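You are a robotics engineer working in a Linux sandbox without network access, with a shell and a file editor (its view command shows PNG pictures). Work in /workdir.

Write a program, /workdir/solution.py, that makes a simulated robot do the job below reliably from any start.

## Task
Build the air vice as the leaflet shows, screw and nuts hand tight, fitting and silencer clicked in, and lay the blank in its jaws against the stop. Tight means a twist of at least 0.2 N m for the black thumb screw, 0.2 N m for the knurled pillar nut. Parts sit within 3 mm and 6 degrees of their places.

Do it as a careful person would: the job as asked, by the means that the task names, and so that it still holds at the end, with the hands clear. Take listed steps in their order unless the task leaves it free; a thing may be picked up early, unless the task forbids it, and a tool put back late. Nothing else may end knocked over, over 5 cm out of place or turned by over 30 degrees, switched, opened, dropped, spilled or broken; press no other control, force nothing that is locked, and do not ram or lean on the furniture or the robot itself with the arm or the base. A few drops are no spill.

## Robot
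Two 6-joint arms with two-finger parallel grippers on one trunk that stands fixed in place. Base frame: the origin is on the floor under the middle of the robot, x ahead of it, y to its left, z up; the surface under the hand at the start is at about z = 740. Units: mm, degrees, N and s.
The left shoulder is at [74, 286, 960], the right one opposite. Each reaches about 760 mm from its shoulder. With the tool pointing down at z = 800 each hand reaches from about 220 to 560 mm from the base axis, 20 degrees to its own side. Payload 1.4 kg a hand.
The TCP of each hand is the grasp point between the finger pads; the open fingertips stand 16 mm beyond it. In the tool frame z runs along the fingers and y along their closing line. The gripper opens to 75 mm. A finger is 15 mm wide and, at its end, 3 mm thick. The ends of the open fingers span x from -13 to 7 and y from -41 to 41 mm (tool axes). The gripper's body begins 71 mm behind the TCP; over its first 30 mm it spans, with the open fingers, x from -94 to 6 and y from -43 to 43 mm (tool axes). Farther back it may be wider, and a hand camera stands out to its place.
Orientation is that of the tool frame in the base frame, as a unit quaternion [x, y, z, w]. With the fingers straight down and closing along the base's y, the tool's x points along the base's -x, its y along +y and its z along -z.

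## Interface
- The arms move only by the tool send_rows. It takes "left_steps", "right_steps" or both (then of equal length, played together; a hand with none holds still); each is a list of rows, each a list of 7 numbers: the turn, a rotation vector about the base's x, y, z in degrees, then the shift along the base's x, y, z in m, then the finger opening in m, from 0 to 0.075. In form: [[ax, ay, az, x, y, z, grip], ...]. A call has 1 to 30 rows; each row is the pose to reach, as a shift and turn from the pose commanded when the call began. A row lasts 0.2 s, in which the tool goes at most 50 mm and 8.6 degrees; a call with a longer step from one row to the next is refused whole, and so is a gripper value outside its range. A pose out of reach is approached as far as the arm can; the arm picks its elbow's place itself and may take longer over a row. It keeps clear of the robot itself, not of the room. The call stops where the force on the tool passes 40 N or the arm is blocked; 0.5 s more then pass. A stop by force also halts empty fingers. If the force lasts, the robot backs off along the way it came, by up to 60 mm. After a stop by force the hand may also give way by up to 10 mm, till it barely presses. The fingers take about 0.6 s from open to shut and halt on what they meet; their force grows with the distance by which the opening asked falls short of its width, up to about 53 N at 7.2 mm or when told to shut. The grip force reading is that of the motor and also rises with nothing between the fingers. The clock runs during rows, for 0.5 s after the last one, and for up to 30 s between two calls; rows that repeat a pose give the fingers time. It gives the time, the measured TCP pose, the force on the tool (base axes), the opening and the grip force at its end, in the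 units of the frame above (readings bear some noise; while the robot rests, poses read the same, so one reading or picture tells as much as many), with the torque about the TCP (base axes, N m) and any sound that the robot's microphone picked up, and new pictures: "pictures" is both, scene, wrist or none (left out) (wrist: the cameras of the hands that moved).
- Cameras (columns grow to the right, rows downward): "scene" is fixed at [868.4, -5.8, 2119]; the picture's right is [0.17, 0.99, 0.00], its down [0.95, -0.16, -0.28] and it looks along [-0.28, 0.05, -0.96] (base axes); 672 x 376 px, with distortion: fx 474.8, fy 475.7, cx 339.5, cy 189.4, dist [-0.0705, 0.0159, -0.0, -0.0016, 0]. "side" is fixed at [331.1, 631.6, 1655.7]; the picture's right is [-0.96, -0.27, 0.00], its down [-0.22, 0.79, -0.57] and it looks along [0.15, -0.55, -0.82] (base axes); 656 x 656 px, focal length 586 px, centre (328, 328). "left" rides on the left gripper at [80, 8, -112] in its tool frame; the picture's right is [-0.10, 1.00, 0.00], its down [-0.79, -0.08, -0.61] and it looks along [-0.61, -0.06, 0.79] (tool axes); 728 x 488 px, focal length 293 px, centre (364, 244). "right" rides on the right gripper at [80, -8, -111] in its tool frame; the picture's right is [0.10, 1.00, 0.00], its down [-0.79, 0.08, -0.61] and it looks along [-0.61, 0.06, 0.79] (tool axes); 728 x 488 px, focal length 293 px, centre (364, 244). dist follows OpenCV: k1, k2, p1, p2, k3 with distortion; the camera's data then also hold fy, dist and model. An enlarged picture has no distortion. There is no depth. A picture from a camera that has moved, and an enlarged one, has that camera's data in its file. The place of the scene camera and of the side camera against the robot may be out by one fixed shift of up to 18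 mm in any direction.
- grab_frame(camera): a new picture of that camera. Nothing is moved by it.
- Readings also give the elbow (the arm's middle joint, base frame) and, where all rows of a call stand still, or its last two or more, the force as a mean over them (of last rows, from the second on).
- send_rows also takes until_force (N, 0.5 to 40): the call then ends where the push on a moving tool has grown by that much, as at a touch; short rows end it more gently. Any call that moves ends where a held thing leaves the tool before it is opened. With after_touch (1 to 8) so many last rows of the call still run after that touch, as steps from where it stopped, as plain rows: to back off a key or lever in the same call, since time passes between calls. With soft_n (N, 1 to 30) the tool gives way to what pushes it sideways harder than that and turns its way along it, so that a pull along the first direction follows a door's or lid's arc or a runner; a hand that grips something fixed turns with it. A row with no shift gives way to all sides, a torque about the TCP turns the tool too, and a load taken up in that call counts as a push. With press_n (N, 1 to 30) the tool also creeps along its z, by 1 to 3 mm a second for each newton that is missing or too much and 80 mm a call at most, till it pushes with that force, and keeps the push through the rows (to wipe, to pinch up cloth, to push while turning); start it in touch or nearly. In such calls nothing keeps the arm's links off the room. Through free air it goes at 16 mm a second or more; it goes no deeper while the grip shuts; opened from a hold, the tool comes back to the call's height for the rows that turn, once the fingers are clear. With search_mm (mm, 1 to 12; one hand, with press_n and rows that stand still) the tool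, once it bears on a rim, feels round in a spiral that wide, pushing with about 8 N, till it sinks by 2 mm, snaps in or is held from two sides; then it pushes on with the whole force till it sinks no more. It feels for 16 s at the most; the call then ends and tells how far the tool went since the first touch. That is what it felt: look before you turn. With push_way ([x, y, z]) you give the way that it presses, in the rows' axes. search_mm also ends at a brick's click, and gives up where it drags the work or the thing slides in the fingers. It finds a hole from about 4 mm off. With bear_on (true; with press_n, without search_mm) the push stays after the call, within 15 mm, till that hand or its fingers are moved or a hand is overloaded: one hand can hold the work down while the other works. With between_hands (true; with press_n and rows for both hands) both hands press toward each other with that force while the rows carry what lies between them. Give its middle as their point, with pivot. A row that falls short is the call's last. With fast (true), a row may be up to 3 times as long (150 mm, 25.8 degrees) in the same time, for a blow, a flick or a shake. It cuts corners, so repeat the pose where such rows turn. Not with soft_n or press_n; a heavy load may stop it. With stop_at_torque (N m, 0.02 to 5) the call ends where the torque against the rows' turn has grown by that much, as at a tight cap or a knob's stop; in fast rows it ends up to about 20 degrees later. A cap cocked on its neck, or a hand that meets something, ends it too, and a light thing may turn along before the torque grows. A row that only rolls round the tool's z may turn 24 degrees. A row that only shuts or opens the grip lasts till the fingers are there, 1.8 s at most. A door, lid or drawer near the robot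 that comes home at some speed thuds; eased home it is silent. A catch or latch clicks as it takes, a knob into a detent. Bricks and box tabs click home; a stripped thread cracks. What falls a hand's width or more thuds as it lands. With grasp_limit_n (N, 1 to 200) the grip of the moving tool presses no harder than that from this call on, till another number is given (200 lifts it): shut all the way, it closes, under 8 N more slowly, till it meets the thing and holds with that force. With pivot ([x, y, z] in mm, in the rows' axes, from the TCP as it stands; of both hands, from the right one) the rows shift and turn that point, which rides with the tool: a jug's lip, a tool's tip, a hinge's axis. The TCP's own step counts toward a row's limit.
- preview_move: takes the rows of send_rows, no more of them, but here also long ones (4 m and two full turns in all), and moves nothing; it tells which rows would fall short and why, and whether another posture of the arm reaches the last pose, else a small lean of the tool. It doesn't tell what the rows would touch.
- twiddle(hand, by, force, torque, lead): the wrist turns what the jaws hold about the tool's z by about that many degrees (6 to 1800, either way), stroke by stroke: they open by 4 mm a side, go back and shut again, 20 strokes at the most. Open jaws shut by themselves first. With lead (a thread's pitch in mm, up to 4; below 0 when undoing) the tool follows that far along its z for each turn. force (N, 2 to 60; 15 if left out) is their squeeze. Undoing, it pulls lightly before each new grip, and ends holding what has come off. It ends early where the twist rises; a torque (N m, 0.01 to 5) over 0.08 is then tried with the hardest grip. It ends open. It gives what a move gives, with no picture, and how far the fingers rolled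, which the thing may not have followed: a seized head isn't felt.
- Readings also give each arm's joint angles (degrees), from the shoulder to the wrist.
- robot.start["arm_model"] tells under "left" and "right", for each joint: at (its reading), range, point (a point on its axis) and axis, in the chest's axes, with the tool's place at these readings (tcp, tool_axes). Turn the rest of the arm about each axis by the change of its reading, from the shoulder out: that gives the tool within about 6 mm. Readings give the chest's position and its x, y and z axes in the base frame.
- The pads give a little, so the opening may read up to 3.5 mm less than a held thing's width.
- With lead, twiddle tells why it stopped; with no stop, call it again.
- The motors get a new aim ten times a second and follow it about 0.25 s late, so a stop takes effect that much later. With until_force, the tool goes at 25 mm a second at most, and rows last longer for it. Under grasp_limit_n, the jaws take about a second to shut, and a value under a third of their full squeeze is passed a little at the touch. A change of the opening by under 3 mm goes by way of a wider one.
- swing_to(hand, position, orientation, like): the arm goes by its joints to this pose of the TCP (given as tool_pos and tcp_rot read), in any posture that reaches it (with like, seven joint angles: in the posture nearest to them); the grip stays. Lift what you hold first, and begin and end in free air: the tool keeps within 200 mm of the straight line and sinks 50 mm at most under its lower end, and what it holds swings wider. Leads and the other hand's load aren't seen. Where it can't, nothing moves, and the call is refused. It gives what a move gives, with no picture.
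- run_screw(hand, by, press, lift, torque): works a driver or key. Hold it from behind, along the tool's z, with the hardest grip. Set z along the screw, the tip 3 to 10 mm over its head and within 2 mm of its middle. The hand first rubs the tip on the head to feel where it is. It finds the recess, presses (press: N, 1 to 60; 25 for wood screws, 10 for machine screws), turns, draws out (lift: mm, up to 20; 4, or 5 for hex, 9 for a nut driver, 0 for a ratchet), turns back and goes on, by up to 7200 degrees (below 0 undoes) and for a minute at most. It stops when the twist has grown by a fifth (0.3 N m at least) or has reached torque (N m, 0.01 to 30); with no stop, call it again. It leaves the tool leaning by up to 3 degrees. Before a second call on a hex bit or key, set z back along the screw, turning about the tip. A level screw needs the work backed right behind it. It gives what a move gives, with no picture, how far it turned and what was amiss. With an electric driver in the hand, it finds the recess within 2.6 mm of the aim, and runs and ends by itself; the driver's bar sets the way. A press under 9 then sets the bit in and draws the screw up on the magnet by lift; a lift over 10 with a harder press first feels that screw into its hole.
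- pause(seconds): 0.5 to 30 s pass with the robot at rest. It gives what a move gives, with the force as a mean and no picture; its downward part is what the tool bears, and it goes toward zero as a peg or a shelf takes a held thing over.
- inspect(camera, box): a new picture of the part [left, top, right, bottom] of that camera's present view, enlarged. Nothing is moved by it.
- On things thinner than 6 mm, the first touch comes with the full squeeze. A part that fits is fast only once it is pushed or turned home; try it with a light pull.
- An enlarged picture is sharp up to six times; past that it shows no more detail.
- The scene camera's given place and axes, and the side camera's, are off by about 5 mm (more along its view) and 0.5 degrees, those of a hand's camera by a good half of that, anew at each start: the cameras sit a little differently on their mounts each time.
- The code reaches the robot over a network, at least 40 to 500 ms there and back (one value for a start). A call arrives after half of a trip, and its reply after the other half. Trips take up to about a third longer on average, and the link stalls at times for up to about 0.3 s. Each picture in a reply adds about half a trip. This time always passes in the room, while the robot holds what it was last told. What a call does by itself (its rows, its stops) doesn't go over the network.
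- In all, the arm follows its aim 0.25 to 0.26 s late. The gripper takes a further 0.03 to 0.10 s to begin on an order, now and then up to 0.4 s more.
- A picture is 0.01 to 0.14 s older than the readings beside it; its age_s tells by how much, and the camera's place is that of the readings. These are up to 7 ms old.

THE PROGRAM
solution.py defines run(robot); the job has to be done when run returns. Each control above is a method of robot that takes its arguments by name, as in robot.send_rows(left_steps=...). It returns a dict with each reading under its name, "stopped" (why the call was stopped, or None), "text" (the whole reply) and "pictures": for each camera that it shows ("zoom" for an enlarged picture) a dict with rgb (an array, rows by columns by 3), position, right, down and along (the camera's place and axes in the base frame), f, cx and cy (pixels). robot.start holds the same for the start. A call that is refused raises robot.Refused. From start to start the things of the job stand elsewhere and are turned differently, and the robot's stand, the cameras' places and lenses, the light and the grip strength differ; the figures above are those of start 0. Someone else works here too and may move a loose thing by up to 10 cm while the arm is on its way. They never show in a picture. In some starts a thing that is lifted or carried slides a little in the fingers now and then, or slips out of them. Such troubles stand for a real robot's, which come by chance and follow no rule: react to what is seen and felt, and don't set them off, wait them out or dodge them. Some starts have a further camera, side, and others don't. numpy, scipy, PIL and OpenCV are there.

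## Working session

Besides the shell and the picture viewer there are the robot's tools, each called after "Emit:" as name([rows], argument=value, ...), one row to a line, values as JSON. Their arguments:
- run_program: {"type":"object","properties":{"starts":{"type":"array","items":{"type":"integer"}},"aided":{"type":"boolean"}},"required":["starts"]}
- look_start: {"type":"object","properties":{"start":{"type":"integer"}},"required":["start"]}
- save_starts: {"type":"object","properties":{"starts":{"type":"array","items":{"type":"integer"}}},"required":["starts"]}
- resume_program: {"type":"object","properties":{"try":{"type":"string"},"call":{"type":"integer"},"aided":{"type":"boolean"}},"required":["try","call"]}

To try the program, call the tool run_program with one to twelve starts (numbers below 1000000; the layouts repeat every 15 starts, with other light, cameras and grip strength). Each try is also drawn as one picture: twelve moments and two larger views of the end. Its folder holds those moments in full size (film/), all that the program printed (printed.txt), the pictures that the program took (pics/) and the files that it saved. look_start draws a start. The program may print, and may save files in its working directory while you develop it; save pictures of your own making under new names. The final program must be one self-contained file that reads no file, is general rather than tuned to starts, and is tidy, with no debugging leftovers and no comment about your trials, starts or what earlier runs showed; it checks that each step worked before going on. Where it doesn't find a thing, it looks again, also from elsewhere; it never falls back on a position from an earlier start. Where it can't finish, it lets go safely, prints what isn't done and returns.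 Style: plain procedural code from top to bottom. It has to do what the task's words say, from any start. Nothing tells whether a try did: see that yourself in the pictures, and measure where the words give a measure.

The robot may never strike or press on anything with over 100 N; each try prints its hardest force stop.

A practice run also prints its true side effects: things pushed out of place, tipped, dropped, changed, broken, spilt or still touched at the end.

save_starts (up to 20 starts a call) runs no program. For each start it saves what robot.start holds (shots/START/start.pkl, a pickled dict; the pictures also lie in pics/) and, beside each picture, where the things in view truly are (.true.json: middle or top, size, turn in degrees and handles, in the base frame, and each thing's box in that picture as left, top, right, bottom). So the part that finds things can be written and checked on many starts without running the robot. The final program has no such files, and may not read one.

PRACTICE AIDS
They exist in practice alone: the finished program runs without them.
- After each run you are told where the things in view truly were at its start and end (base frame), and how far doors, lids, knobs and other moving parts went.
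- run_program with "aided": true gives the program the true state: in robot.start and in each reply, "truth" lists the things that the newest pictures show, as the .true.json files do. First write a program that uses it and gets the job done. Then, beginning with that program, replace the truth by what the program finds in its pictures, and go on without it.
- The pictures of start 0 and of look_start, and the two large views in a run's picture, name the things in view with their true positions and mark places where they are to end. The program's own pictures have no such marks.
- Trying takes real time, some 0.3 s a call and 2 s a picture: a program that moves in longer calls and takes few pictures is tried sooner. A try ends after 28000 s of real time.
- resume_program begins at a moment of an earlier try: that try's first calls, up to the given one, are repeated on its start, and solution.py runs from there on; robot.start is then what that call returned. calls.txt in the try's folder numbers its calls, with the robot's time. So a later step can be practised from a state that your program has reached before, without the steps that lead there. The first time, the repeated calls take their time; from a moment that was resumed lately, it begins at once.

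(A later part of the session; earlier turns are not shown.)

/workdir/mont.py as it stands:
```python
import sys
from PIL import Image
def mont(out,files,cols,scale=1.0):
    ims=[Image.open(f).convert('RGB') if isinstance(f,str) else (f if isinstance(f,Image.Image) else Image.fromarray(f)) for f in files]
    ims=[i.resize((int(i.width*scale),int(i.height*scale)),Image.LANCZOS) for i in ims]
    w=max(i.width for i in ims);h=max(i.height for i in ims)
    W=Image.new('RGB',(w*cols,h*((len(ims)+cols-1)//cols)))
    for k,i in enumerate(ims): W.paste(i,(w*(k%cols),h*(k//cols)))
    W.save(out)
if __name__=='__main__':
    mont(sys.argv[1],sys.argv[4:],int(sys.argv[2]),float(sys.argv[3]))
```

```bash
cd /workdir/dev; cat s8_plan.py s9_work.py
```

```text
# ---------------------------------------------------------------- choosing grasps

NEVER = 1000.0
# Where things can be pinched: point, turn of the closing line from the thing's y, width, cost, room along the face.
PINCHES = dict(
    dowel=[((0, 0, 24), 0, 10, 0, 0)],
    pin=[((0, 0, 50), 0, 10, 0, 0)],
    screw=[((0, 0, 60), 0, 26, 0, 0)],
    nut=[((0, 0, 31), 0, 25, 0, 0), ((0, 0, 12), 0, 15, 3, 0)],
    fitting=[((0, 0, 24), 0, 14, 0, 0)],
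    silencer=[((0, 0, 14), 0, 14, 0, 0)],
    fixed=[((-1, 0, 17), 90, 38, 0, 22)],
    slider=[((0, 0, 16), 90, 40, 0, 14), ((0, 0, 20), 0, 50, 0, 12)],
    keeper=[((0, 0, 9), 90, 48, 0, 12), ((0, 8, 9), 90, 48, 0.3, 0), ((0, 0, 9), 0, 36, 0, 17)],
    cylinder=[((0, 0, 35), 90, 60, 0, 16), ((-1, 0, 30), 0, 50, 0, 18)],
    soft=[((5, 0, 28), 0, 56, 0, 0), ((5.8, 19, 33), 90, 11.6, 0.5, 0), ((5.8, -19, 33), 90, 11.6, 0.5, 0)],
    guard=[((0, 0, 28), 0, 51, 0, 10), ((0, 0, 37), 90, 32.8, 1, 20)],
    blank=[((0, 0, 14), 0, 56.4, 0, 22), ((0, 0, 14), 90, 64, 1, 19)],
)
# Each finger's gap to the thing, the hand's margin to everything else, and the cost of having no more.
CLEARANCES = ((3, 0, 5.0), (4.5, 2, 2.0), (6.5, 5, 0.6), (9, 9, 0.0))


def grasps(kind):
    """The ways to hold a thing: tool pose in its frame, width, cost, and rougher ways that end up much the same."""
    found, thing = [], dict(kind=kind, T=np.eye(4))
    for (point, turn, width, cost, room), flip in itertools.product(PINCHES[kind], (0,) if kind in ROUND else (0, 180)):
        snug, wide, point = hand_points(width + 3, width + 9), hand_points(OPEN, OPEN), np.array(point, float)
        for tilt in range(-180, 180, 5 if kind in ROUND else 10):
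            R = rz(turn + flip) @ ry(-tilt) @ DOWN
            G = pose(R, point - R @ PAD)
            if not inside(apply(G, snug), thing, 1.2).any():
                rough = [(shifted(about(rz(skew), point) @ G, rz(turn)[:, 0] * slide), abs(skew) / 6 + abs(slide) / 8)
                         for skew in range(-40, 41, 10) for slide in {-room, 0, room} if kind not in ROUND]
                rough = [(T, extra) for T, extra in rough if extra and not inside(apply(T, wide), thing, 3.5).any()]
                found.append(SimpleNamespace(G=G, width=width, cost=cost, rough=rough))
    return found


def symmetries(kind):
    """The motions that leave a thing as it was."""
    turns = range(0, 360, 10) if kind in ROUND else (0, 180) if kind in ("slider", "guard", "blank") else (0,)
    flips = (0, 180) if kind in ("dowel", "blank", "keeper") else (0,)
    return np.array([about(ry(flip), SHAPES[kind]["middle"]) @ pose(rz(turn)) for flip in flips for turn in turns])


def clearance_maps(world, thing):
    heights = height_map(world, thing)
    return [widened(heights, margin) + 1 for _, margin, _ in CLEARANCES]


def pose_costs(arm, maps, poses, width, give):
    """How awkward each tool pose is, and its clearance. The hand may stay up to `give` higher than the pose."""
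    flat = poses.reshape(-1, 4, 4)
    costs, levels = np.full(len(flat), NEVER), np.zeros(len(flat), int)
    live = np.flatnonzero((flat[:, 2, 2] < -0.3) & (np.linalg.norm(flat[:, :3, 3] - arm.shoulder, axis=1) < 780))
    angles, room = readings_for(arm, flat[live])
    posture = (np.maximum(62 - angles[:, 2], 0) / 14) ** 2 + (np.maximum(12 - room, 0) / 7) ** 2 + 1 + flat[live, 2, 2]
    live, posture = live[room > 0], posture[room > 0]
    for level, (heights, (gap, _, cost)) in enumerate(zip(maps, CLEARANCES)):
        points = hand_points(width, min(width + 2 * gap, OPEN))
        lift = np.concatenate([lift_needed(heights, flat[some], points) for some in np.array_split(live, len(live) // 2000 + 1)])
        live, posture, lift = live[lift <= give], posture[lift <= give], lift[lift <= give]
        total = posture + cost + 3 * (np.maximum(lift, 0) / give) ** 2
        levels[live[total < costs[live]]] = level
        costs[live] = np.minimum(costs[live], total)
    return costs.reshape(poses.shape[:-2]), levels.reshape(poses.shape[:-2])


def grasp_costs(world, maps, kind, poses, ways, give):
    """The cost of each arm holding the thing at each pose in each way, at its best symmetry."""
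    alike = np.array(poses)[:, None] @ symmetries(kind)
    return np.array([np.transpose([pose_costs(arm, maps, alike @ way.G, way.width, give)[0].min(1) + way.cost for way in ways])
                     for arm in world.arms])


def free_spots(world, thing, radius):
    """Places spread over the free table within easy reach."""
    free = footprint(world.table) & (height_map(world, thing) < TABLE + 1)
    room = cv2.distanceTransform(free, cv2.DIST_L2, 5) * CELL - radius
    spots = np.argwhere(room[::5, ::5] > 8) * 5 * CELL + MAP_CORNER
    near, far = np.sort([np.linalg.norm(spots - arm.shoulder[:2], axis=1) for arm in world.arms], axis=0)
    merit = np.minimum(room[cells(spots)], 45) - np.maximum(np.abs(near - 450) - 50, 0) / 3 - np.maximum(far - 520, 0) / 15
    found = []
    while len(found) < 14 and merit.max(initial=-99) > -40:
        found.append(np.r_[spots[merit.argmax()], TABLE])
        merit[np.linalg.norm(spots - found[-1][:2], axis=1) < 50] = -99
    return found


def site(T, entry=0.0, give=3.0, cost=0.0, final=False):
    """A place for a thing. It meets its seat `entry` above it, and may be let go `give` above it."""
    return SimpleNamespace(T=T, entry=entry, give=give, cost=cost, final=final)


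def stopovers(world, thing, lying):
    """Where the thing can be put down to be taken anew."""
    kind, found = thing["kind"], []
    for i, rest in enumerate(rests(kind)[:None if lying else 1]):
        if kind in ("screw", "pin") and i == 0 or kind in ("pin", "silencer") and lean(rest) > 170:
            continue
        radius = np.linalg.norm(apply(rest, SHAPES[kind]["corners"])[:, :2], axis=1).max()
        rolls = kind in ROUND and abs(rest[2, 2]) < 0.99
        turns = range(0, 360, 20) if rolls or kind not in ROUND else [0]
        found += [site(pose(rz(turn), spot) @ rest, cost=4 * rolls + 2 * (kind in ("dowel", "fitting", "silencer")))
                  for spot in free_spots(world, thing, radius + 20 * (kind in ROUND)) for turn in turns]
    depth = dict(pin=12, dowel=12, screw=12, silencer=8, fitting=8).get(kind)
    heights = widened(height_map(world, thing), 14)
    for rack, (x, y, z, radius) in itertools.product(of_kind(world.things, "rack"), RACK_HOLES if depth else []):
        T = pose(p=apply(rack["T"], (x, y, z - depth)))
        if radius > 5 and heights[cells(T[:3, 3])] < TABLE + RACK_TOP + 3:
            found.append(site(T, depth, 4))
    return found


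def plan(world, thing, goal):
    """Chooses how to take the thing on its way to goal: a grasp, and the sites that it may go to, with their costs."""
    kind, maps = thing["kind"], clearance_maps(world, thing)
    ways = world.grasps[kind] = world.grasps.get(kind) or grasps(kind)
    direct = 2 * grasp_costs(world, maps, kind, [goal.T], ways, goal.give)[:, 0]
    picks = []
    for (a, arm), (w, way) in itertools.product(enumerate(world.arms), enumerate(ways)):
        holds, extras = zip((way.G, 0), *way.rough)
        poses = (thing["T"] @ symmetries(kind))[:, None] @ np.array(holds)
        for rough, width in ((slice(1), way.width), (slice(1, None), min(way.width + 14, OPEN - 6))):
            costs, levels = pose_costs(arm, maps, poses[:, rough], width, 4.0)
            costs = costs + extras[rough] + way.cost
            if costs.min(initial=NEVER) < NEVER:
                i = np.unravel_index(costs.argmin(), costs.shape)
                picks.append(SimpleNamespace(arm=arm, T=poses[:, rough][i], width=way.width, rough=bool(rough.start), cost=costs[i],
                                             opening=min(width + 2 * CLEARANCES[levels[i]][0], OPEN), index=(a, w)))
    onward, sites = np.full_like(direct, NEVER), []

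    def total(pick):
        return pick.cost + min(onward[pick.index], NEVER if pick.rough else direct[pick.index])

    for lying, enough in ((False, direct.min() + 5), (True, direct.min() + 30)):
        if picks and min(map(total, picks)) > enough:
            sites = stopovers(world, thing, lying)
            if sites:
                costs = grasp_costs(world, maps, kind, [s.T for s in sites], ways, 4.0)
                fees = np.array([s.cost + 4 for s in sites])
                for _ in range(5):
                    values = fees + (costs + np.minimum(direct, onward)[:, None]).min((0, 2))
                    onward = (costs + values[:, None]).min(1)
                for s, value in zip(sites, values):
                    s.cost = value
    if min(map(total, picks), default=NEVER) >= NEVER:
        return SimpleNamespace(thing=thing, total=NEVER)
    best = min(picks, key=total)
    trace("plan", kind, best.arm.name, "rough" * best.rough, "pick", best.cost, "direct", direct[best.index], direct.min(), "via", onward[best.index], "tilt", 180 - lean(best.T), "J3", readings_for(best.arm, best.T)[0][2])
    return SimpleNamespace(**vars(best), thing=thing, total=total(best), sites=sites + [goal] * (not best.rough))


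def seat(x, y, z, turn=0, entry=0.0, give=3.0):
    return site(pose(rz(turn), (x, y, z)), entry, give, final=True)


# The leaflet's steps, with each part's place on the base.
STEPS = [
    ("dowel", seat(-116, 26, DECK - 13.6, entry=13.6, give=8)),
    ("dowel", seat(-116, -26, DECK - 13.6, entry=13.6, give=8)),
    ("fixed", seat(-111, 0, DECK, entry=16.4)),
    ("screw", seat(-116, 0, DECK - 2.5, entry=34.5)),
    ("slider", seat(2.8, 0, DECK, entry=6.1)),
    ("keeper", seat(13.1, 45, RAIL, entry=23.3)),
    ("keeper", seat(13.1, -45, RAIL, 180, entry=23.3)),
    ("cylinder", seat(92.2, 0, DECK, entry=23.4)),
    *[("nut", seat(x, y, RAIL + 17.5, entry=5.8)) for y in (52, -52) for x in (13.1, 92.2)],
    ("soft", seat(-92, 0, DECK, entry=21.5, give=14)),
    ("soft", seat(-17.2, 0, DECK, 180, entry=21.5, give=14)),
    ("guard", seat(42.5, 0, DECK, entry=16, give=15)),
    ("silencer", seat(74.2, 0, DECK + 34, entry=8, give=5)),
    ("fitting", seat(110.2, 0, DECK + 34, entry=8, give=5)),
    ("pin", seat(-54.7, 37.6, DECK - 13.6, entry=13.6)),
    ("blank", seat(-54.6, 0.6, DECK + 35, 90, entry=5)),
]


# ---------------------------------------------------------------- taking and putting

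WEIGHTS = dict(fixed=2.0, slider=1.5, cylinder=3.0, blank=2.0, keeper=1.0, soft=0.6, screw=0.4, nut=0.4)  # N


def forget(world, thing):
    world.things[:] = [other for other in world.things if other is not thing]


def set_grip(world, arm, *openings):
    drive(world, arm, [joint_angles(arm, arm.sent)[0]] * len(openings), np.array(openings, float))


def look_closely(world, arm, thing):
    """Corrects a resting thing's pose by the hand camera, and gives the correction."""
    view = hand_view(world, arm, around(thing, 15))
    loose = 0.3 if lean(thing["T"]) < 1 else 5
    result = search([thing], [view], solids(world, thing), spread((3, 3, 0.7), (loose, loose, 2)), middle(thing), 8)
    trace("closely", thing["kind"], result["support"], result["count"], pose_twist(result["X"], middle(thing)) * DEG)
    trace_view("closely", view, moved([thing], result["X"]), solids(world, thing))
    if result["support"] < 0.45:
        raise Trouble("the %s is not where it was" % thing["kind"])
    thing["T"] = result["X"] @ thing["T"]
    return result["X"]


def pick_up(world, pick):
    arm, thing, points = pick.arm, pick.thing, hand_points(pick.width, pick.opening)
    use(world, arm)
    height = np.clip(lift_needed(widened(height_map(world), 12), pick.T, points[points[:, 2] > 10]), 5, 35) + 12
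    travel(world, arm, shifted(pick.T, (height + 20) * UP), height, OPEN)
    goal = look_closely(world, arm, thing) @ pick.T
    goal = shifted(goal, UP * np.clip(lift_needed(height_map(world, thing) + 1.5, goal, points), 0, 4))
    alight(world, arm, goal, height, straight(arm, shifted(goal, UP * height), 20)[:-1], pick.opening)
    set_grip(world, arm, pick.width + 1, 0, 0)
    trace("gripped", arm.opening, pose_twist(inv(goal) @ hand(arm), PAD) * DEG)
    forget(world, thing)
    arm.held, thing["in_hand"] = thing, inv(hand(arm)) @ thing["T"]
    thing["in_hand"][1, 3] = (inv(goal) @ thing["T"])[1, 3]
    arm.load = np.r_[UP * WEIGHTS.get(thing["kind"], 0.2), 0, 0, 0]
    if arm.opening < pick.width - 4:
        raise Trouble("the fingers missed the %s" % thing["kind"])
    glide(world, arm, shifted(hand(arm), 20 * UP), 7)


def sight_held(world, arm, target):
    """Measures how the held thing sits in the hand, and both against the vice if it is to go there."""
    thing, others = arm.held, solids(world, arm.held)
    views = [hand_view(world, arm, np.vstack([around(thing, 8), apply(target.T, UP * target.entry)]))]
    if target.final:
        before = world.base["T"]
        views.append(follow_vice(world))
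        target.T = world.base["T"] @ inv(before) @ target.T
        take_bearings(world, arm, [hand_view(world, arm), views[0]])
        others = solids(world, thing)
    T = hand(arm)
    for mm, degrees, tries in (((2.5, 0.8, 2.5), (1.5, 4, 1.5), 12), ((5, 3, 5), (10, 18, 20), 150)):
        result = search([thing], views, others, spread(mm, degrees, T[:3, :3]), apply(T, PAD), tries)
        trace("held", thing["kind"], result["support"], result["count"], pose_twist(inv(T) @ result["X"] @ T, PAD) * DEG)
        for view in views:
            trace_view("held", view, moved([thing], result["X"]) + vice(world), hand_shapes(arm))
        if result["support"] > (0.62 if tries < 100 else 0.45):
            thing["T"] = result["X"] @ thing["T"]
            thing["in_hand"] = inv(T) @ thing["T"]
            return
    raise Trouble("the %s is not to be seen in the hand" % thing["kind"])


def hand_for(arm, T):
    """The tool pose that puts the held thing at T."""
    return T @ inv(arm.held["in_hand"])


def nearest_alike(kind, T, near):
    """Of the poses that look like T, the one nearest to another."""
    if kind in ROUND:
        T = min((T @ S for S in symmetries(kind)[::36]), key=lambda A: -A[:3, 2] @ near[:3, 2])
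        return pose(turn_onto(near[:3, 2], T[:3, 2]) @ near[:3, :3], T[:3, 3])
    return max(T @ symmetries(kind), key=lambda A: np.trace(A[:3, :3].T @ near[:3, :3]))


def choose_site(world, arm, sites, width):
    """The best site for the held thing, turned to the best of its symmetries."""
    kind, maps, best = arm.held["kind"], clearance_maps(world, None), None
    for final in (True, False):
        some = [s for s in sites if s.final == final]
        if some:
            alike = np.array([s.T for s in some])[:, None] @ symmetries(kind)
            costs, levels = pose_costs(arm, maps, hand_for(arm, alike), width, some[0].give + 2)
            costs = costs * (1 + final) + [[s.cost] for s in some]
            i = np.unravel_index(costs.argmin(), costs.shape)
            if best is None or costs[i] < best.cost:
                best = SimpleNamespace(**dict(vars(some[i[0]]), T=alike[i], cost=costs[i], gap=CLEARANCES[levels[i]][0]))
    trace("site", best.final, best.cost, best.T[:3, 3].round(), "gap", best.gap)
    return best


def height_over(arm, goal):
    """How far the tool truly is above goal."""
    return (hand(arm) - goal)[2, 3] + FLEX * max(arm.force[2] + arm.load[2], 0)


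def bear_down(world, arm, goal, push, rock=0.0):
    """Goes down toward goal with a push (N), rocking the held thing by some degrees."""
    drop, foot = (hand(arm) - goal)[2, 3], apply(goal, arm.held["in_hand"][:3, 3] if arm.held else PAD)
    shares = np.linspace(0, 1, 13 if rock else int(abs(drop) / 4) + 3)[1:]
    swings = np.radians(rock) * np.sin(np.pi * shares) * np.array([np.cos(12 * shares), np.sin(12 * shares), 0 * shares])
    poses = [shifted(about(rot(swing), foot) @ goal, UP * drop * (1 - share) ** 2) for share, swing in zip(shares, swings.T)]
    path = readings_for(arm, np.array(poses))[0]
    end = at_rest(arm, path[-1]) + strain(arm, path[-1], np.r_[-push * UP, 0, 0, 0])
    drive(world, arm, along(arm, path, push) + [end])
    trace("  bear", push, rock, (hand(arm) - goal)[:3, 3].round(1), arm.force)


def lower(world, arm, goal, entry):
    """Lowers the held thing from the mouth of its seat, `entry` above goal. Gives how far above goal it ends."""
    height, stalls = height_over(arm, goal), 0
    while height > 1 and stalls < (1 if height > entry - 1 else 3):
        stride = 5 if height > entry - 3 or stalls else 14
        bear_down(world, arm, shifted(goal, UP * max(height - stride, -1)), 1 + 2 * stalls, 1.5 * stalls)
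        before, height = height, height_over(arm, goal)
        stalls = 0 if height < before - 2 else stalls + 1
        trace("  height", height, "of", entry)
    return height


def let_go(world, arm, opening):
    """Takes the strain off the held thing, opens the fingers and draws the hand up."""
    thing, T = arm.held, hand(arm)
    T = shifted(T, UP * height_over(arm, T))
    angles = readings_for(arm, T)[0]
    laden = at_rest(arm, angles)
    arm.held, arm.load, thing["T"] = None, np.zeros(6), T @ thing["in_hand"]
    world.things.append(thing)
    drive(world, arm, [laden] + [at_rest(arm, angles)] * 3, np.array([0, 0, opening, opening]))
    glide(world, arm, shifted(T, UP * 40), 9)


def put_down(world, arm, target, width):
    """Sets the held thing in its site and lets go."""
    thing = arm.held
    for attempt in range(9):
        hover = shifted(hand_for(arm, target.T), UP * (target.entry + 10))
        if attempt == 0:
            travel(world, arm, hover)
        elif attempt % 3 == 0:
            alight(world, arm, hover, 10, straight(arm, hover, 8))
        if attempt % 3 == 0:
            sight_held(world, arm, target)
            target.T = nearest_alike(thing["kind"], target.T, thing["T"])
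        goal = hand_for(arm, target.T)
        early = max(lift_needed(widened(height_map(world), 2) + 1.5, goal, hand_points(width, width + 2 * target.gap)), 0)
        goal = shifted(goal, rz(137.5 * attempt)[:, 0] * 0.5 * np.sqrt(attempt) + UP * early)
        entry = max(target.entry - early, 0)
        out = straight(arm, shifted(goal, UP * entry), 8) if height_over(arm, goal) < entry - 4 else ()
        alight(world, arm, shifted(goal, UP * (entry - 2)), way=out, free=False)
        trace("peck", attempt, (inv(target.T) @ hand(arm) @ thing["in_hand"])[:3, 3], "early", early)
        if not entry or lower(world, arm, goal, entry) < min(2.5, entry - 2.5):
            break
    else:
        raise Trouble("the %s does not go into its place" % thing["kind"])
    if target.final and thing["kind"] in ("silencer", "fitting"):
        for push in (5, 10, 15, 20, 25, 30):
            bear_down(world, arm, goal, push)
            trace("  height", height_over(arm, goal), world.clicks)
    let_go(world, arm, min(width + 2 * target.gap, OPEN))
    thing["T"] = target.T


def drag(world, thing):
    """Draws a thing that can't be pinched where it lies to a better place, by pressing on its top."""
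    kind, maps, corners = thing["kind"], clearance_maps(world, thing), apply(thing["T"], SHAPES[thing["kind"]]["corners"])
    blocked = (maps[2] > corners[:, 2].min() + 4) | (footprint(world.table) == 0)
    moves = [rz(way)[:, 0] * length for way in range(0, 360, 20) for length in (15, 35, 60, 90)]
    moves = [move for move in moves if not (blocked & footprint(np.vstack([corners + unit(move) * 8, corners + move]))).any()]
    top = np.r_[middle(thing)[:2], corners[:, 2].max()]
    ends = [shifted(about(rz(skew), top) @ thing["T"], move) for move in moves for skew in (0, -20, 20, 40)]
    later = grasp_costs(world, maps, kind, ends, world.grasps[kind], 4.0).min((0, 2)).reshape(-1, 4) + (0, 4, 4, 8)
    merits = [min(*costs, 25) + min(np.linalg.norm(top + move - arm.shoulder) for arm in world.arms) / 15 + np.linalg.norm(move) / 20
              for costs, move in zip(later, moves)]
    choices = []
    for i, arm in itertools.product(np.argsort(merits)[:10], world.arms):
        bearing = np.degrees(np.arctan2(*(top - arm.shoulder)[1::-1]))
        turns = [rz(bearing + turn) @ ry(-tilt) @ DOWN @ rz(roll)
                 for turn in (-30, 0, 30) for tilt in range(20, 71, 10) for roll in range(-100, 101, 25)]
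        poses = np.array([pose(R, top - R @ (0, 0, 15) + UP * (np.abs(R[2, :2]) @ (6, 2.7))) for R in turns])
        costs = np.max([pose_costs(arm, maps, pose(p=moves[i] * share) @ poses, 0, 1.0)[0] for share in np.linspace(0, 1, 5)], 0)
        costs += 4 * poses[:, 2, 2]
        choices.append((costs.min() + merits[i], arm, poses[costs.argmin()], moves[i]))
    cost, arm, T, move = min(choices, key=lambda choice: choice[0])
    trace("drag", kind, arm.name, cost, move, readings_for(arm, T))
    if cost > NEVER / 2:
        raise Trouble("the %s is out of reach" % kind)
    use(world, arm)
    travel(world, arm, shifted(T, UP * 20), 10, 0)
    T = look_closely(world, arm, thing) @ T
    alight(world, arm, shifted(T, -UP), free=False)
    path = straight(arm, shifted(T, move), 6)
    drive(world, arm, along(arm, [arm.angles, *path, path[-1]], 5))
    trace("dragged", (hand(arm) - T)[:3, 3], arm.force)
    drive(world, arm, [at_rest(arm, arm.angles)])
    glide(world, arm, shifted(hand(arm), UP * 30), 8)


# ---------------------------------------------------------------- screwing

def best_stroke(world, thing):
    """The arm, the tool poses and the opening of the longest easy stroke about the thing's head, clockwise."""
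    point, _, width, _, _ = PINCHES[thing["kind"]][0]
    maps, head, best = clearance_maps(world, thing), apply(thing["T"], point), None
    for arm, tilt in itertools.product(world.arms, range(0, 65, 5)):
        bearing = np.degrees(np.arctan2(*(head - arm.shoulder)[1::-1]))
        turns = [rz(bearing + turn) @ ry(-tilt) @ DOWN for turn in range(110, -111, -5)]
        poses = np.array([pose(R, head - R @ PAD * 0.6) for R in turns])
        costs, levels = pose_costs(arm, maps, poses, width, 2.0)
        for limit in (1.5, 3, 6, 15):
            for first, last in np.flatnonzero(np.diff(np.r_[0, costs < limit, 0])).reshape(-1, 2):
                merit = (last - first - 1) / (limit + 4) / (1 + tilt / 60)
                if best is None or merit > best[0]:
                    best = merit, arm, poses[first:last], width + 2 * CLEARANCES[levels[first:last].min()][0]
    return best[1:]


def tighten(world, thing):
    """Runs a screw or nut down its thread with a light grip, which slips at the end, and then twists it tight."""
    width, left = PINCHES[thing["kind"]][0][2], 7.5
    thing["T"] = shifted(thing["T"], -UP * left)
    arm, poses, opening = best_stroke(world, thing)
    trace("stroke", arm.name, len(poses) * 5 - 5, "tilt", 180 - lean(poses[0]), opening)
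    use(world, arm)
    centre = len(poses) // 2
    travel(world, arm, shifted(poses[centre], UP * 35), 20, opening)
    take_bearings(world, arm, [hand_view(world, arm)])
    alight(world, arm, shifted(poses[centre], UP * left), 25)

    def swing(first, last):
        steps = np.rint(first + eased(abs(last - first) / 3.5) * (last - first)).astype(int)
        return list(readings_for(arm, pose(p=UP * max(left, 0)) @ poses[steps])[0])

    at = centre
    for _ in range(int(2 * 360 * left / 1.25 / (5 * len(poses) - 5))):
        back, forth, at = swing(at, 0), swing(0, len(poses) - 1), len(poses) - 1
        drive(world, arm, along(arm, back + forth), np.r_[[opening] * len(back), [width - 2.5] * len(forth)])
        left -= 1.25 * 5 * at / 360
        trace("  turned", left, arm.opening, (hand(arm) - hand(arm, forth[-1]))[:3, 3].round(1), arm.moment[2], arm.force)
        if arm.moment[2] > 0.2:
            break
    drive(world, arm, along(arm, swing(at, centre)), opening)
    set_grip(world, arm, 0, 0)
    for step in range(1, 7):
        drive(world, arm, along(arm, swing(centre + step, centre + step)))
        trace("  tight", arm.moment, arm.force)
        if arm.moment[2] > 0.6:
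            break
    drive(world, arm, [at_rest(arm, arm.angles)] * 3, np.array([0, opening, opening]))
    glide(world, arm, shifted(hand(arm), UP * 40), 9)


# ---------------------------------------------------------------- the job

def look_again(world):
    """Clears the arms away and finds the loose things anew."""
    for arm in world.arms:
        park(world, arm)
    top = overview(world, "scene", world.area, 4)
    for thing in [thing for thing in world.things if thing["kind"] in KINDS and not thing.get("home")]:
        result = fit([thing], [top], solids(world, thing), spread((2, 2, 0.3), (0.3, 0.3, 2)), middle(thing), 4)
        if result["support"] > 0.65:
            thing["T"] = result["X"] @ thing["T"]
        else:
            trace("gone", thing["kind"], result["support"])
            forget(world, thing)
    find_parts(world, top)
    trace_view("again", top, world.things)


def check_home(world, arm, thing, place):
    """Looks whether the thing sits in its place."""
    views = [hand_view(world, arm, around(thing, 15)), follow_vice(world)]
    thing["T"] = nearest_alike(thing["kind"], world.base["T"] @ place.T, thing["T"])
    take_bearings(world, arm, [hand_view(world, arm), views[0]])
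    play = 2.0 if thing["kind"] in ("slider", "guard", "blank") else 0.3
    result = search([thing], views, solids(world, thing), spread((play, play, 3), 1.5), middle(thing), 6)
    off = pose_twist(inv(world.base["T"]) @ result["X"] @ world.base["T"], apply(inv(world.base["T"]), middle(thing)))
    trace("HOME?", thing["kind"], result["support"], result["count"], off * DEG)
    thing["T"] = result["X"] @ thing["T"]
    trace_view("home", views[0], [thing], solids(world, thing))
    thing.update(home=True, doubt=0.4)


def fit_part(world, kind, place):
    """Brings a part of that kind to its place."""
    for _ in range(8):
        try:
            goal = SimpleNamespace(**dict(vars(place), T=world.base["T"] @ place.T))
            picks = [plan(world, thing, goal) for thing in of_kind(world.things, kind) if not thing.get("home")]
            if not picks:
                raise Trouble("no %s is to be found" % kind)
            pick = min(picks, key=lambda pick: pick.total)
            if pick.total >= NEVER:
                drag(world, pick.thing)
                look_again(world)
                continue
            pick_up(world, pick)
            target = choose_site(world, pick.arm, pick.sites, pick.width)
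            put_down(world, pick.arm, target, pick.width)
            if target.final:
                check_home(world, pick.arm, pick.thing, place)
                if kind in ("screw", "nut"):
                    tighten(world, pick.thing)
                return
        except Trouble as trouble:
            trace("TROUBLE", trouble)
            if any(arm.held for arm in world.arms):
                raise
            look_again(world)
    raise Trouble("the %s could not be fitted" % kind)
```

View /workdir/v/leaf.png

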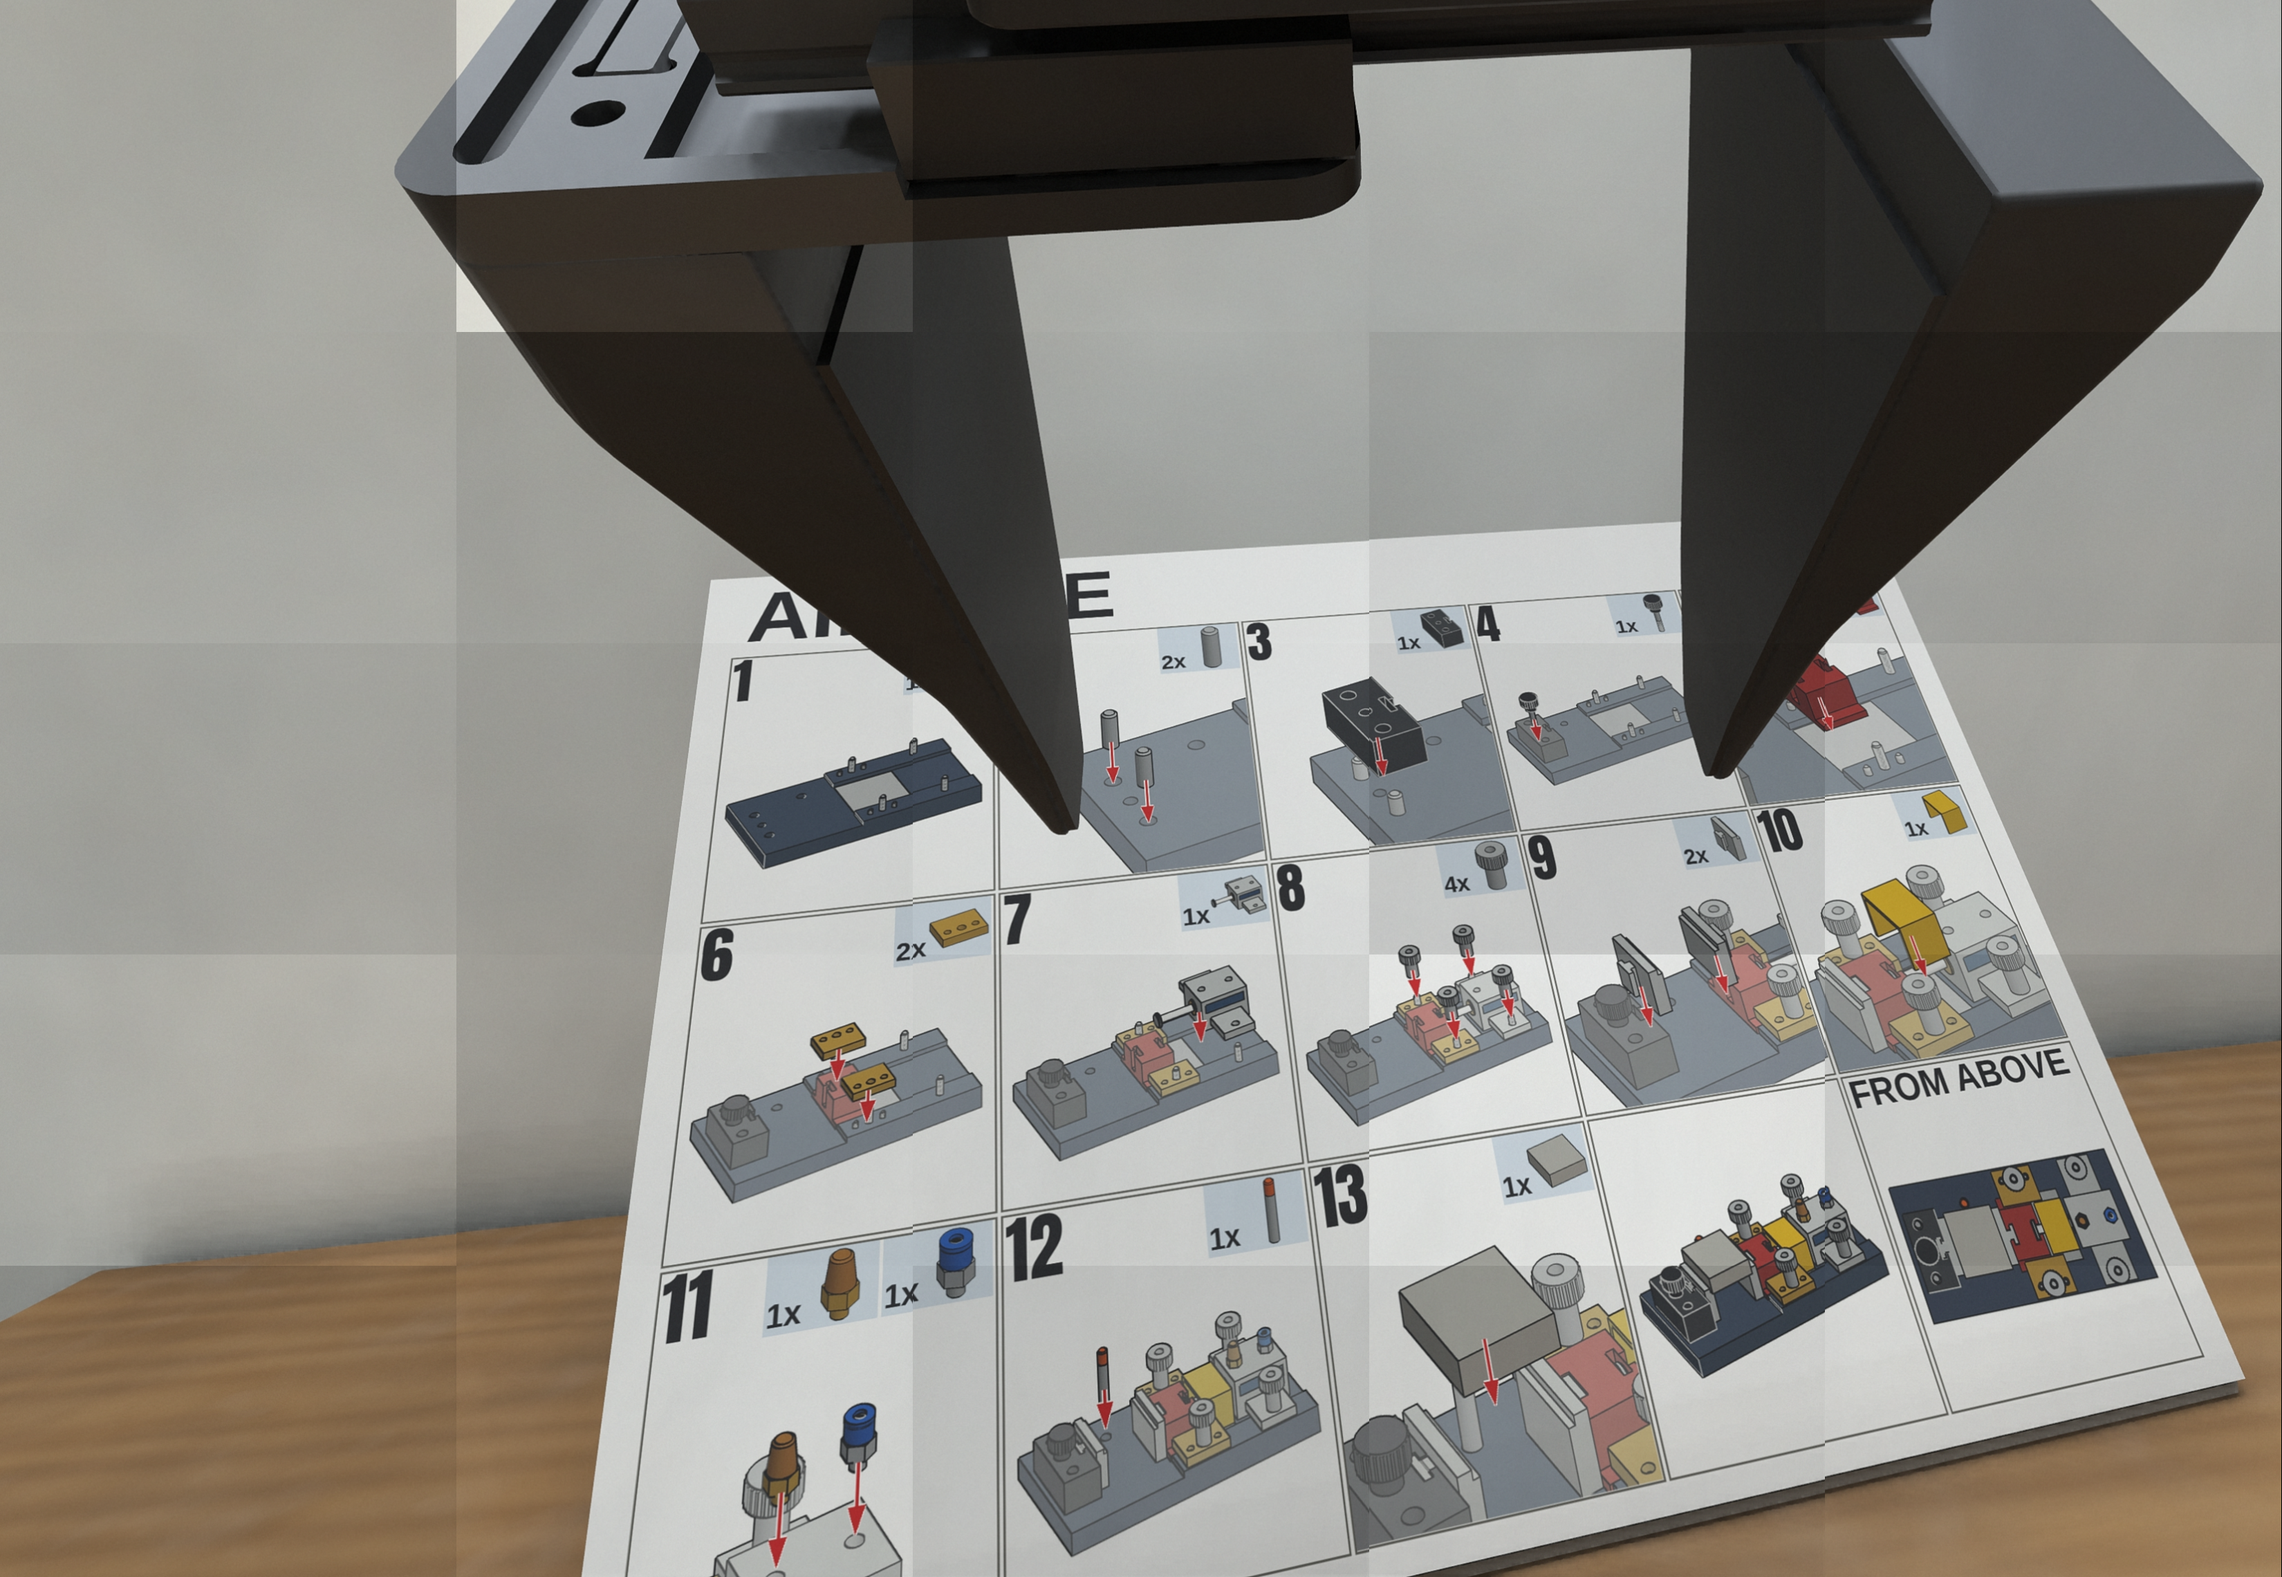

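```bash
cd /workdir; ls runs/028_start12 runs/028_start12/o runs/028_start12/film; cat dev/L; grep -v -e bearings -e "  bear" -e alight -e vice -e turned -e "  height" runs/028_start12/log.txt | cut -c1-150 | head -90
```

```text
runs/028_start12:
calls.txt
ck
film
film.png
log.txt
o
pics
printed.txt
solution.py

runs/028_start12/film:
00_429s.png
01_454s.png
02_509s.png
03_545s.png
04_583s.png
05_600s.png
06_674s.png
07_711s.png
08_750s.png
09_791s.png
10_882s.png
11_918s.png

runs/028_start12/o:
0199_1_closely.jpg
0206_2_held.jpg
0206_3_held.jpg
0213_4_home.jpg
0215_5_closely.jpg
0222_6_held.jpg
0222_7_held.jpg
0230_8_home.jpg
0232_9_closely.jpg
0247_10_again.jpg
0250_11_closely.jpg
0256_12_held.jpg
0256_13_held.jpg
0261_14_closely.jpg
0268_15_held.jpg
0268_16_held.jpg
0276_17_home.jpg
0280_18_closely.jpg
0287_19_held.jpg
0287_20_held.jpg
0295_21_home.jpg
0299_22_closely.jpg
0306_23_held.jpg
0306_24_held.jpg
0313_25_home.jpg
#!/bin/bash
# last run's log
cd /workdir/runs; d=$(ls -d [0-9]*_start${1:-*} | tail -1); echo $d; sed 's/  */ /g; s/\[ /[/g' $d/log.txt | cut -c1-${W:-200}
[177 433s 2r] stroke left 145 tilt 25.00 44
[190 486s 50r]   tight [-0.16  0.11  0.45] [-1.8  0.   0.3]
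[191 488s 51r]   tight [-0.1   0.08  0.51] [-4.8 -0.7  0. ]
[192 489s 52r]   tight [-0.01  0.11  0.5 ] [-0.4 -1.3  0.3]
[193 490s 54r]   tight [-0.02  0.18  0.45] [ 0.9 -2.  -0.5]
[194 491s 55r]   tight [-0.04 -0.07  0.34] [-8.3 -1.2  0.2]
[195 493s 56r]   tight [-0.14  0.02  0.22] [-7.8 -0.3  0.1]
[197 496s 58r] CHECKPOINT STEP 4
[197 496s 60r] plan slider left  pick 0.13 direct 0.27 0.27 via 1000.00 tilt 29.94 J3 86.36
[199 504s 63r] closely slider 0.93 458 [-3.33  3.64 -0.68  0.59  0.23  0.07]
[201 510s 66r] gripped 39.60 [-5.48 -1.13 -1.61  0.07 -0.79  0.06]
[202 512s 68r] site True 0.28 [591. 104. 762.] gap 9
[206 519s 75r] held slider 0.86 396 [-0.78  0.   -0.14 -0.06 -0.1   0.3 ]
[207 523s 78r] peck 0 [-0.04  0.07  4.08] early 0
[213 529s 85r] HOME? slider 0.90 438 [-0.83 -0.15  0.07  0.01  0.02  0.07]
[213 529s 85r] CHECKPOINT STEP 5
[213 529s 94r] plan keeper left  pick 0.72 direct 2.67 2.67 via 1000.00 tilt 39.90 J3 136.19
[215 545s 101r] closely keeper 0.95 327 [-0.54  3.71  0.96  0.58  0.58  0.01]
[217 551s 104r] gripped 47.50 [-1.81 -0.41  1.21 -0.17 -0.29 -0.19]
[218 553s 105r] site True 1.67 [636.  94. 768.] gap 6.50
[222 560s 112r] held keeper 0.93 353 [-0.34 -0.01  0.11 -0.01 -0.37  0.06]
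[223 564s 116r] peck 0 [-0.27 -0.75 19.83] early 0.26
[230 571s 124r] HOME? keeper 0.93 149 [-0.09  0.17  0.01 -0.63  0.07  0.31]
[230 571s 124r] CHECKPOINT STEP 6
[230 571s 129r] drag keeper left 55.55 [-56.38  20.52   0.  ] (array([-11.27,  77.78,  45.75,   2.88,   5.07, -76.81]), np.float64(18.184242021882994)
[232 583s 134r] closely keeper 0.89 308 [ 3.05  1.78 -2.77  0.1  -0.31  0.04]
[234 590s 140r] dragged [-48.77  15.28   3.08] [14.2 -1.5 -2.3]
[247 600s 152r] gone keeper 0.15
[247 600s 152r] gone soft 0.10
[247 600s 164r] plan keeper left rough pick 9.66 direct 2000.00 1.32 via 5.73 tilt 39.98 J3 43.20
[250 623s 171r] closely keeper 0.87 324 [ 3.73 -0.34 -1.44 -0.05 -0.26 -0.23]
[252 629s 174r] gripped 35.30 [-4.54 -1.18 -2.7   0.01 -0.58  0.1 ]
[253 631s 175r] site False 5.62 [460.  50. 740.] gap 9
[256 638s 182r] held keeper 0.50 311 [-0.09 -0.07 -1.11  0.8   1.61 -5.33]
[256 638s 182r] held keeper 0.91 289 [ -2.07   0.49   1.94 -13.25   0.57 -14.95]
[257 643s 186r] peck 0 [ 2.89 -2.63  2.71] early 0
[259 647s 190r] plan keeper left  pick 0.06 direct 1.32 1.32 via 1000.00 tilt 20.00 J3 86.23
[261 655s 194r] closely keeper 0.96 407 [ 0.87 -4.77 -0.51 -0.48  0.02 -0.58]
[263 661s 197r] gripped 47.50 [ 1.43 -1.42 -0.95  0.21  0.59 -0.16]
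[264 663s 198r] site True 1.31 [546.  94. 768.] gap 6.50
[268 669s 204r] held keeper 0.90 410 [ 0.66 -0.25 -0.82  0.68 -0.4   0.52]
[269 674s 207r] peck 0 [-0.48  0.97 22.25] early 0
[276 681s 216r] HOME? keeper 0.92 458 [-0.23  0.02 -0.03 -1.05  0.18  0.93]
[276 681s 216r] CHECKPOINT STEP 7
[276 681s 218r] plan cylinder right  pick 0.23 direct 1.34 0.47 via 1000.00 tilt 40.02 J3 72.60
[280 698s 225r] closely cylinder 0.92 437 [ 0.19 -1.02 -2.72 -0.06 -0.19 -0.2 ]
[282 704s 228r] gripped 61.10 [-0.88  0.24 -0.48 -0.03 -0.02 -0.2 ]
[283 706s 229r] site True 1.38 [591.  15. 762.] gap 9
[287 711s 236r] held cylinder 0.93 481 [-0.09 -0.56  0.09  0.18  0.13 -0.26]
[288 716s 241r] peck 0 [ 1.76  0.17 22.  ] early 0
[295 723s 249r] HOME? cylinder 0.93 407 [ 0.4  -0.37  0.47 -0.48  0.04  0.05]
[295 723s 249r] CHECKPOINT STEP 8
[295 723s 251r] plan nut right  pick 0.58 direct 1.23 0.47 via 1000.00 tilt 64.95 J3 125.96
[295 723s 253r] plan nut left  pick 0.24 direct 0.47 0.47 via 1000.00 tilt 40.28 J3 96.67
[295 723s 254r] plan nut left  pick 0.38 direct 0.47 0.47 via 1000.00 tilt 40.00 J3 56.61
[295 723s 256r] plan nut left  pick 1.15 direct 0.71 0.47 via 1000.00 tilt 50.12 J3 55.81
[299 744s 264r] closely nut 0.73 223 [ 0.16 -2.95  1.58 -0.19  0.65 -0.04]
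[301 750s 267r] gripped 24.40 [ 2.21 -0.14 -1.54 -0.06  0.45  0.07]
[302 752s 268r] site True 0.46 [643.  94. 785.] gap 9
[306 758s 276r] held nut 0.90 234 [ 0.04 -0.07 -0.65  0.06 -0.29 -0.06]
[307 763s 279r] peck 0 [-1.1   0.78  5.1 ] early 0
[313 768s 286r] HOME? nut 0.78 223 [ 0.23  0.47 -0.03 -0.49  0.18  0.  ]
[313 768s 286r] stroke left 90 tilt 45.00 43
[348 908s 440r]   tight [-0.08 -0.12  0.48] [-9.6  2.3 -0.2]
[349 909s 442r]   tight [-0.17  0.03  0.36] [-6.   0.6 -0.1]
[350 910s 444r]   tight [-0.08  0.23  0.29] [-2.5  0.4 -0.3]
[351 911s 446r]   tight [-0.14  0.03  0.34] [-5.1  0.1 -0.1]
[352 913s 449r]   tight [0.04 0.1  0.17] [-3.6 -1.   0.6]
[353 914s 451r]   tight [-0.08 -0.16  0.25] [-11.4   1.6   0.4]
[355 918s 453r] CHECKPOINT end
```

```bash
cd /workdir; R=runs/028_start12; python3 mont.py v/m.png 3 0.8 $R/film/02* $R/film/03* $R/film/04* $R/o/0199* $R/o/0215* $R/o/0232*; python3 -c "
import cv2;print(cv2.imread('v/m.png').shape)"
```

```text
(780, 1746, 3)
```

View /workdir/v/m.png

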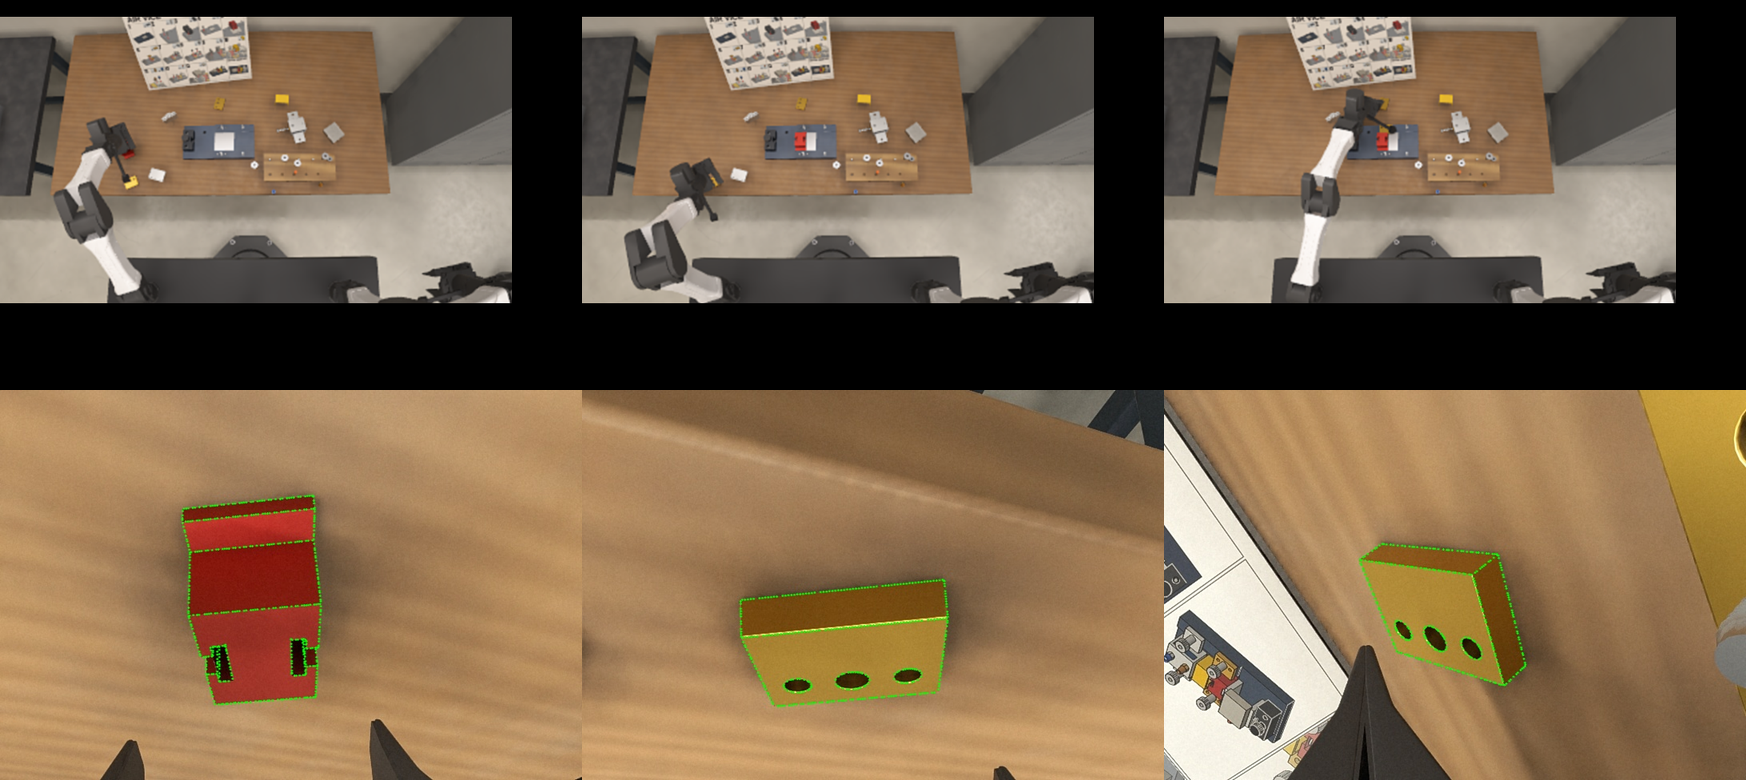

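```bash
cd /workdir; ls runs; for r in 022 023 024; do ls runs/${r}_start12/film; done; python3 - <<'E'
import cv2,glob,numpy as np
fs=sorted(glob.glob('runs/023_start12/film/*'))[::2]+sorted(glob.glob('runs/024_start12/film/*'))[::3]+sorted(glob.glob('runs/028_start12/film/*'))[:2]
ims=[]
for f in fs:
    im=cv2.imread(f)[40:330,30:400].copy(); cv2.putText(im,f[5:8]+f[-12:],(5,20),0,.6,(0,0,255),2); ims.append(im)
while len(ims)%4: ims.append(ims[0]*0)
cv2.imwrite('v/m.png',np.vstack([np.hstack(ims[i:i+4]) for i in range(0,len(ims),4)]))
E
```

```text
002_start1
003_start1
004_start1
005_start1
006_start1
007_start0
007_start1
007_start10
007_start11
007_start2
007_start3
007_start4
007_start5
007_start6
007_start7
007_start8
007_start9
008_start2
009_start9
010_start9
011_start2
011_start9
012_start9
013_start12
013_start13
013_start2
013_start9
014_start12
015_start12
016_start12
017_start12
018_start12
019_start12
020_start12
021_start12
022_start12
023_start12
024_start12
025_start12
026_start12
027_start12
028_start12
00_89s.png
01_95s.png
02_95s.png
03_101s.png
04_101s.png
05_109s.png
06_109s.png
07_116s.png
08_116s.png
09_128s.png
10_128s.png
11_132s.png
00_89s.png
01_111s.png
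02_123s.png
03_151s.png
04_188s.png
05_220s.png
06_264s.png
07_295s.png
08_345s.png
09_407s.png
10_455s.png
11_514s.png
00_89s.png
01_102s.png
02_123s.png
03_141s.png
04_160s.png
05_188s.png
06_233s.png
07_266s.png
08_299s.png
09_334s.png
10_400s.png
11_433s.png
```

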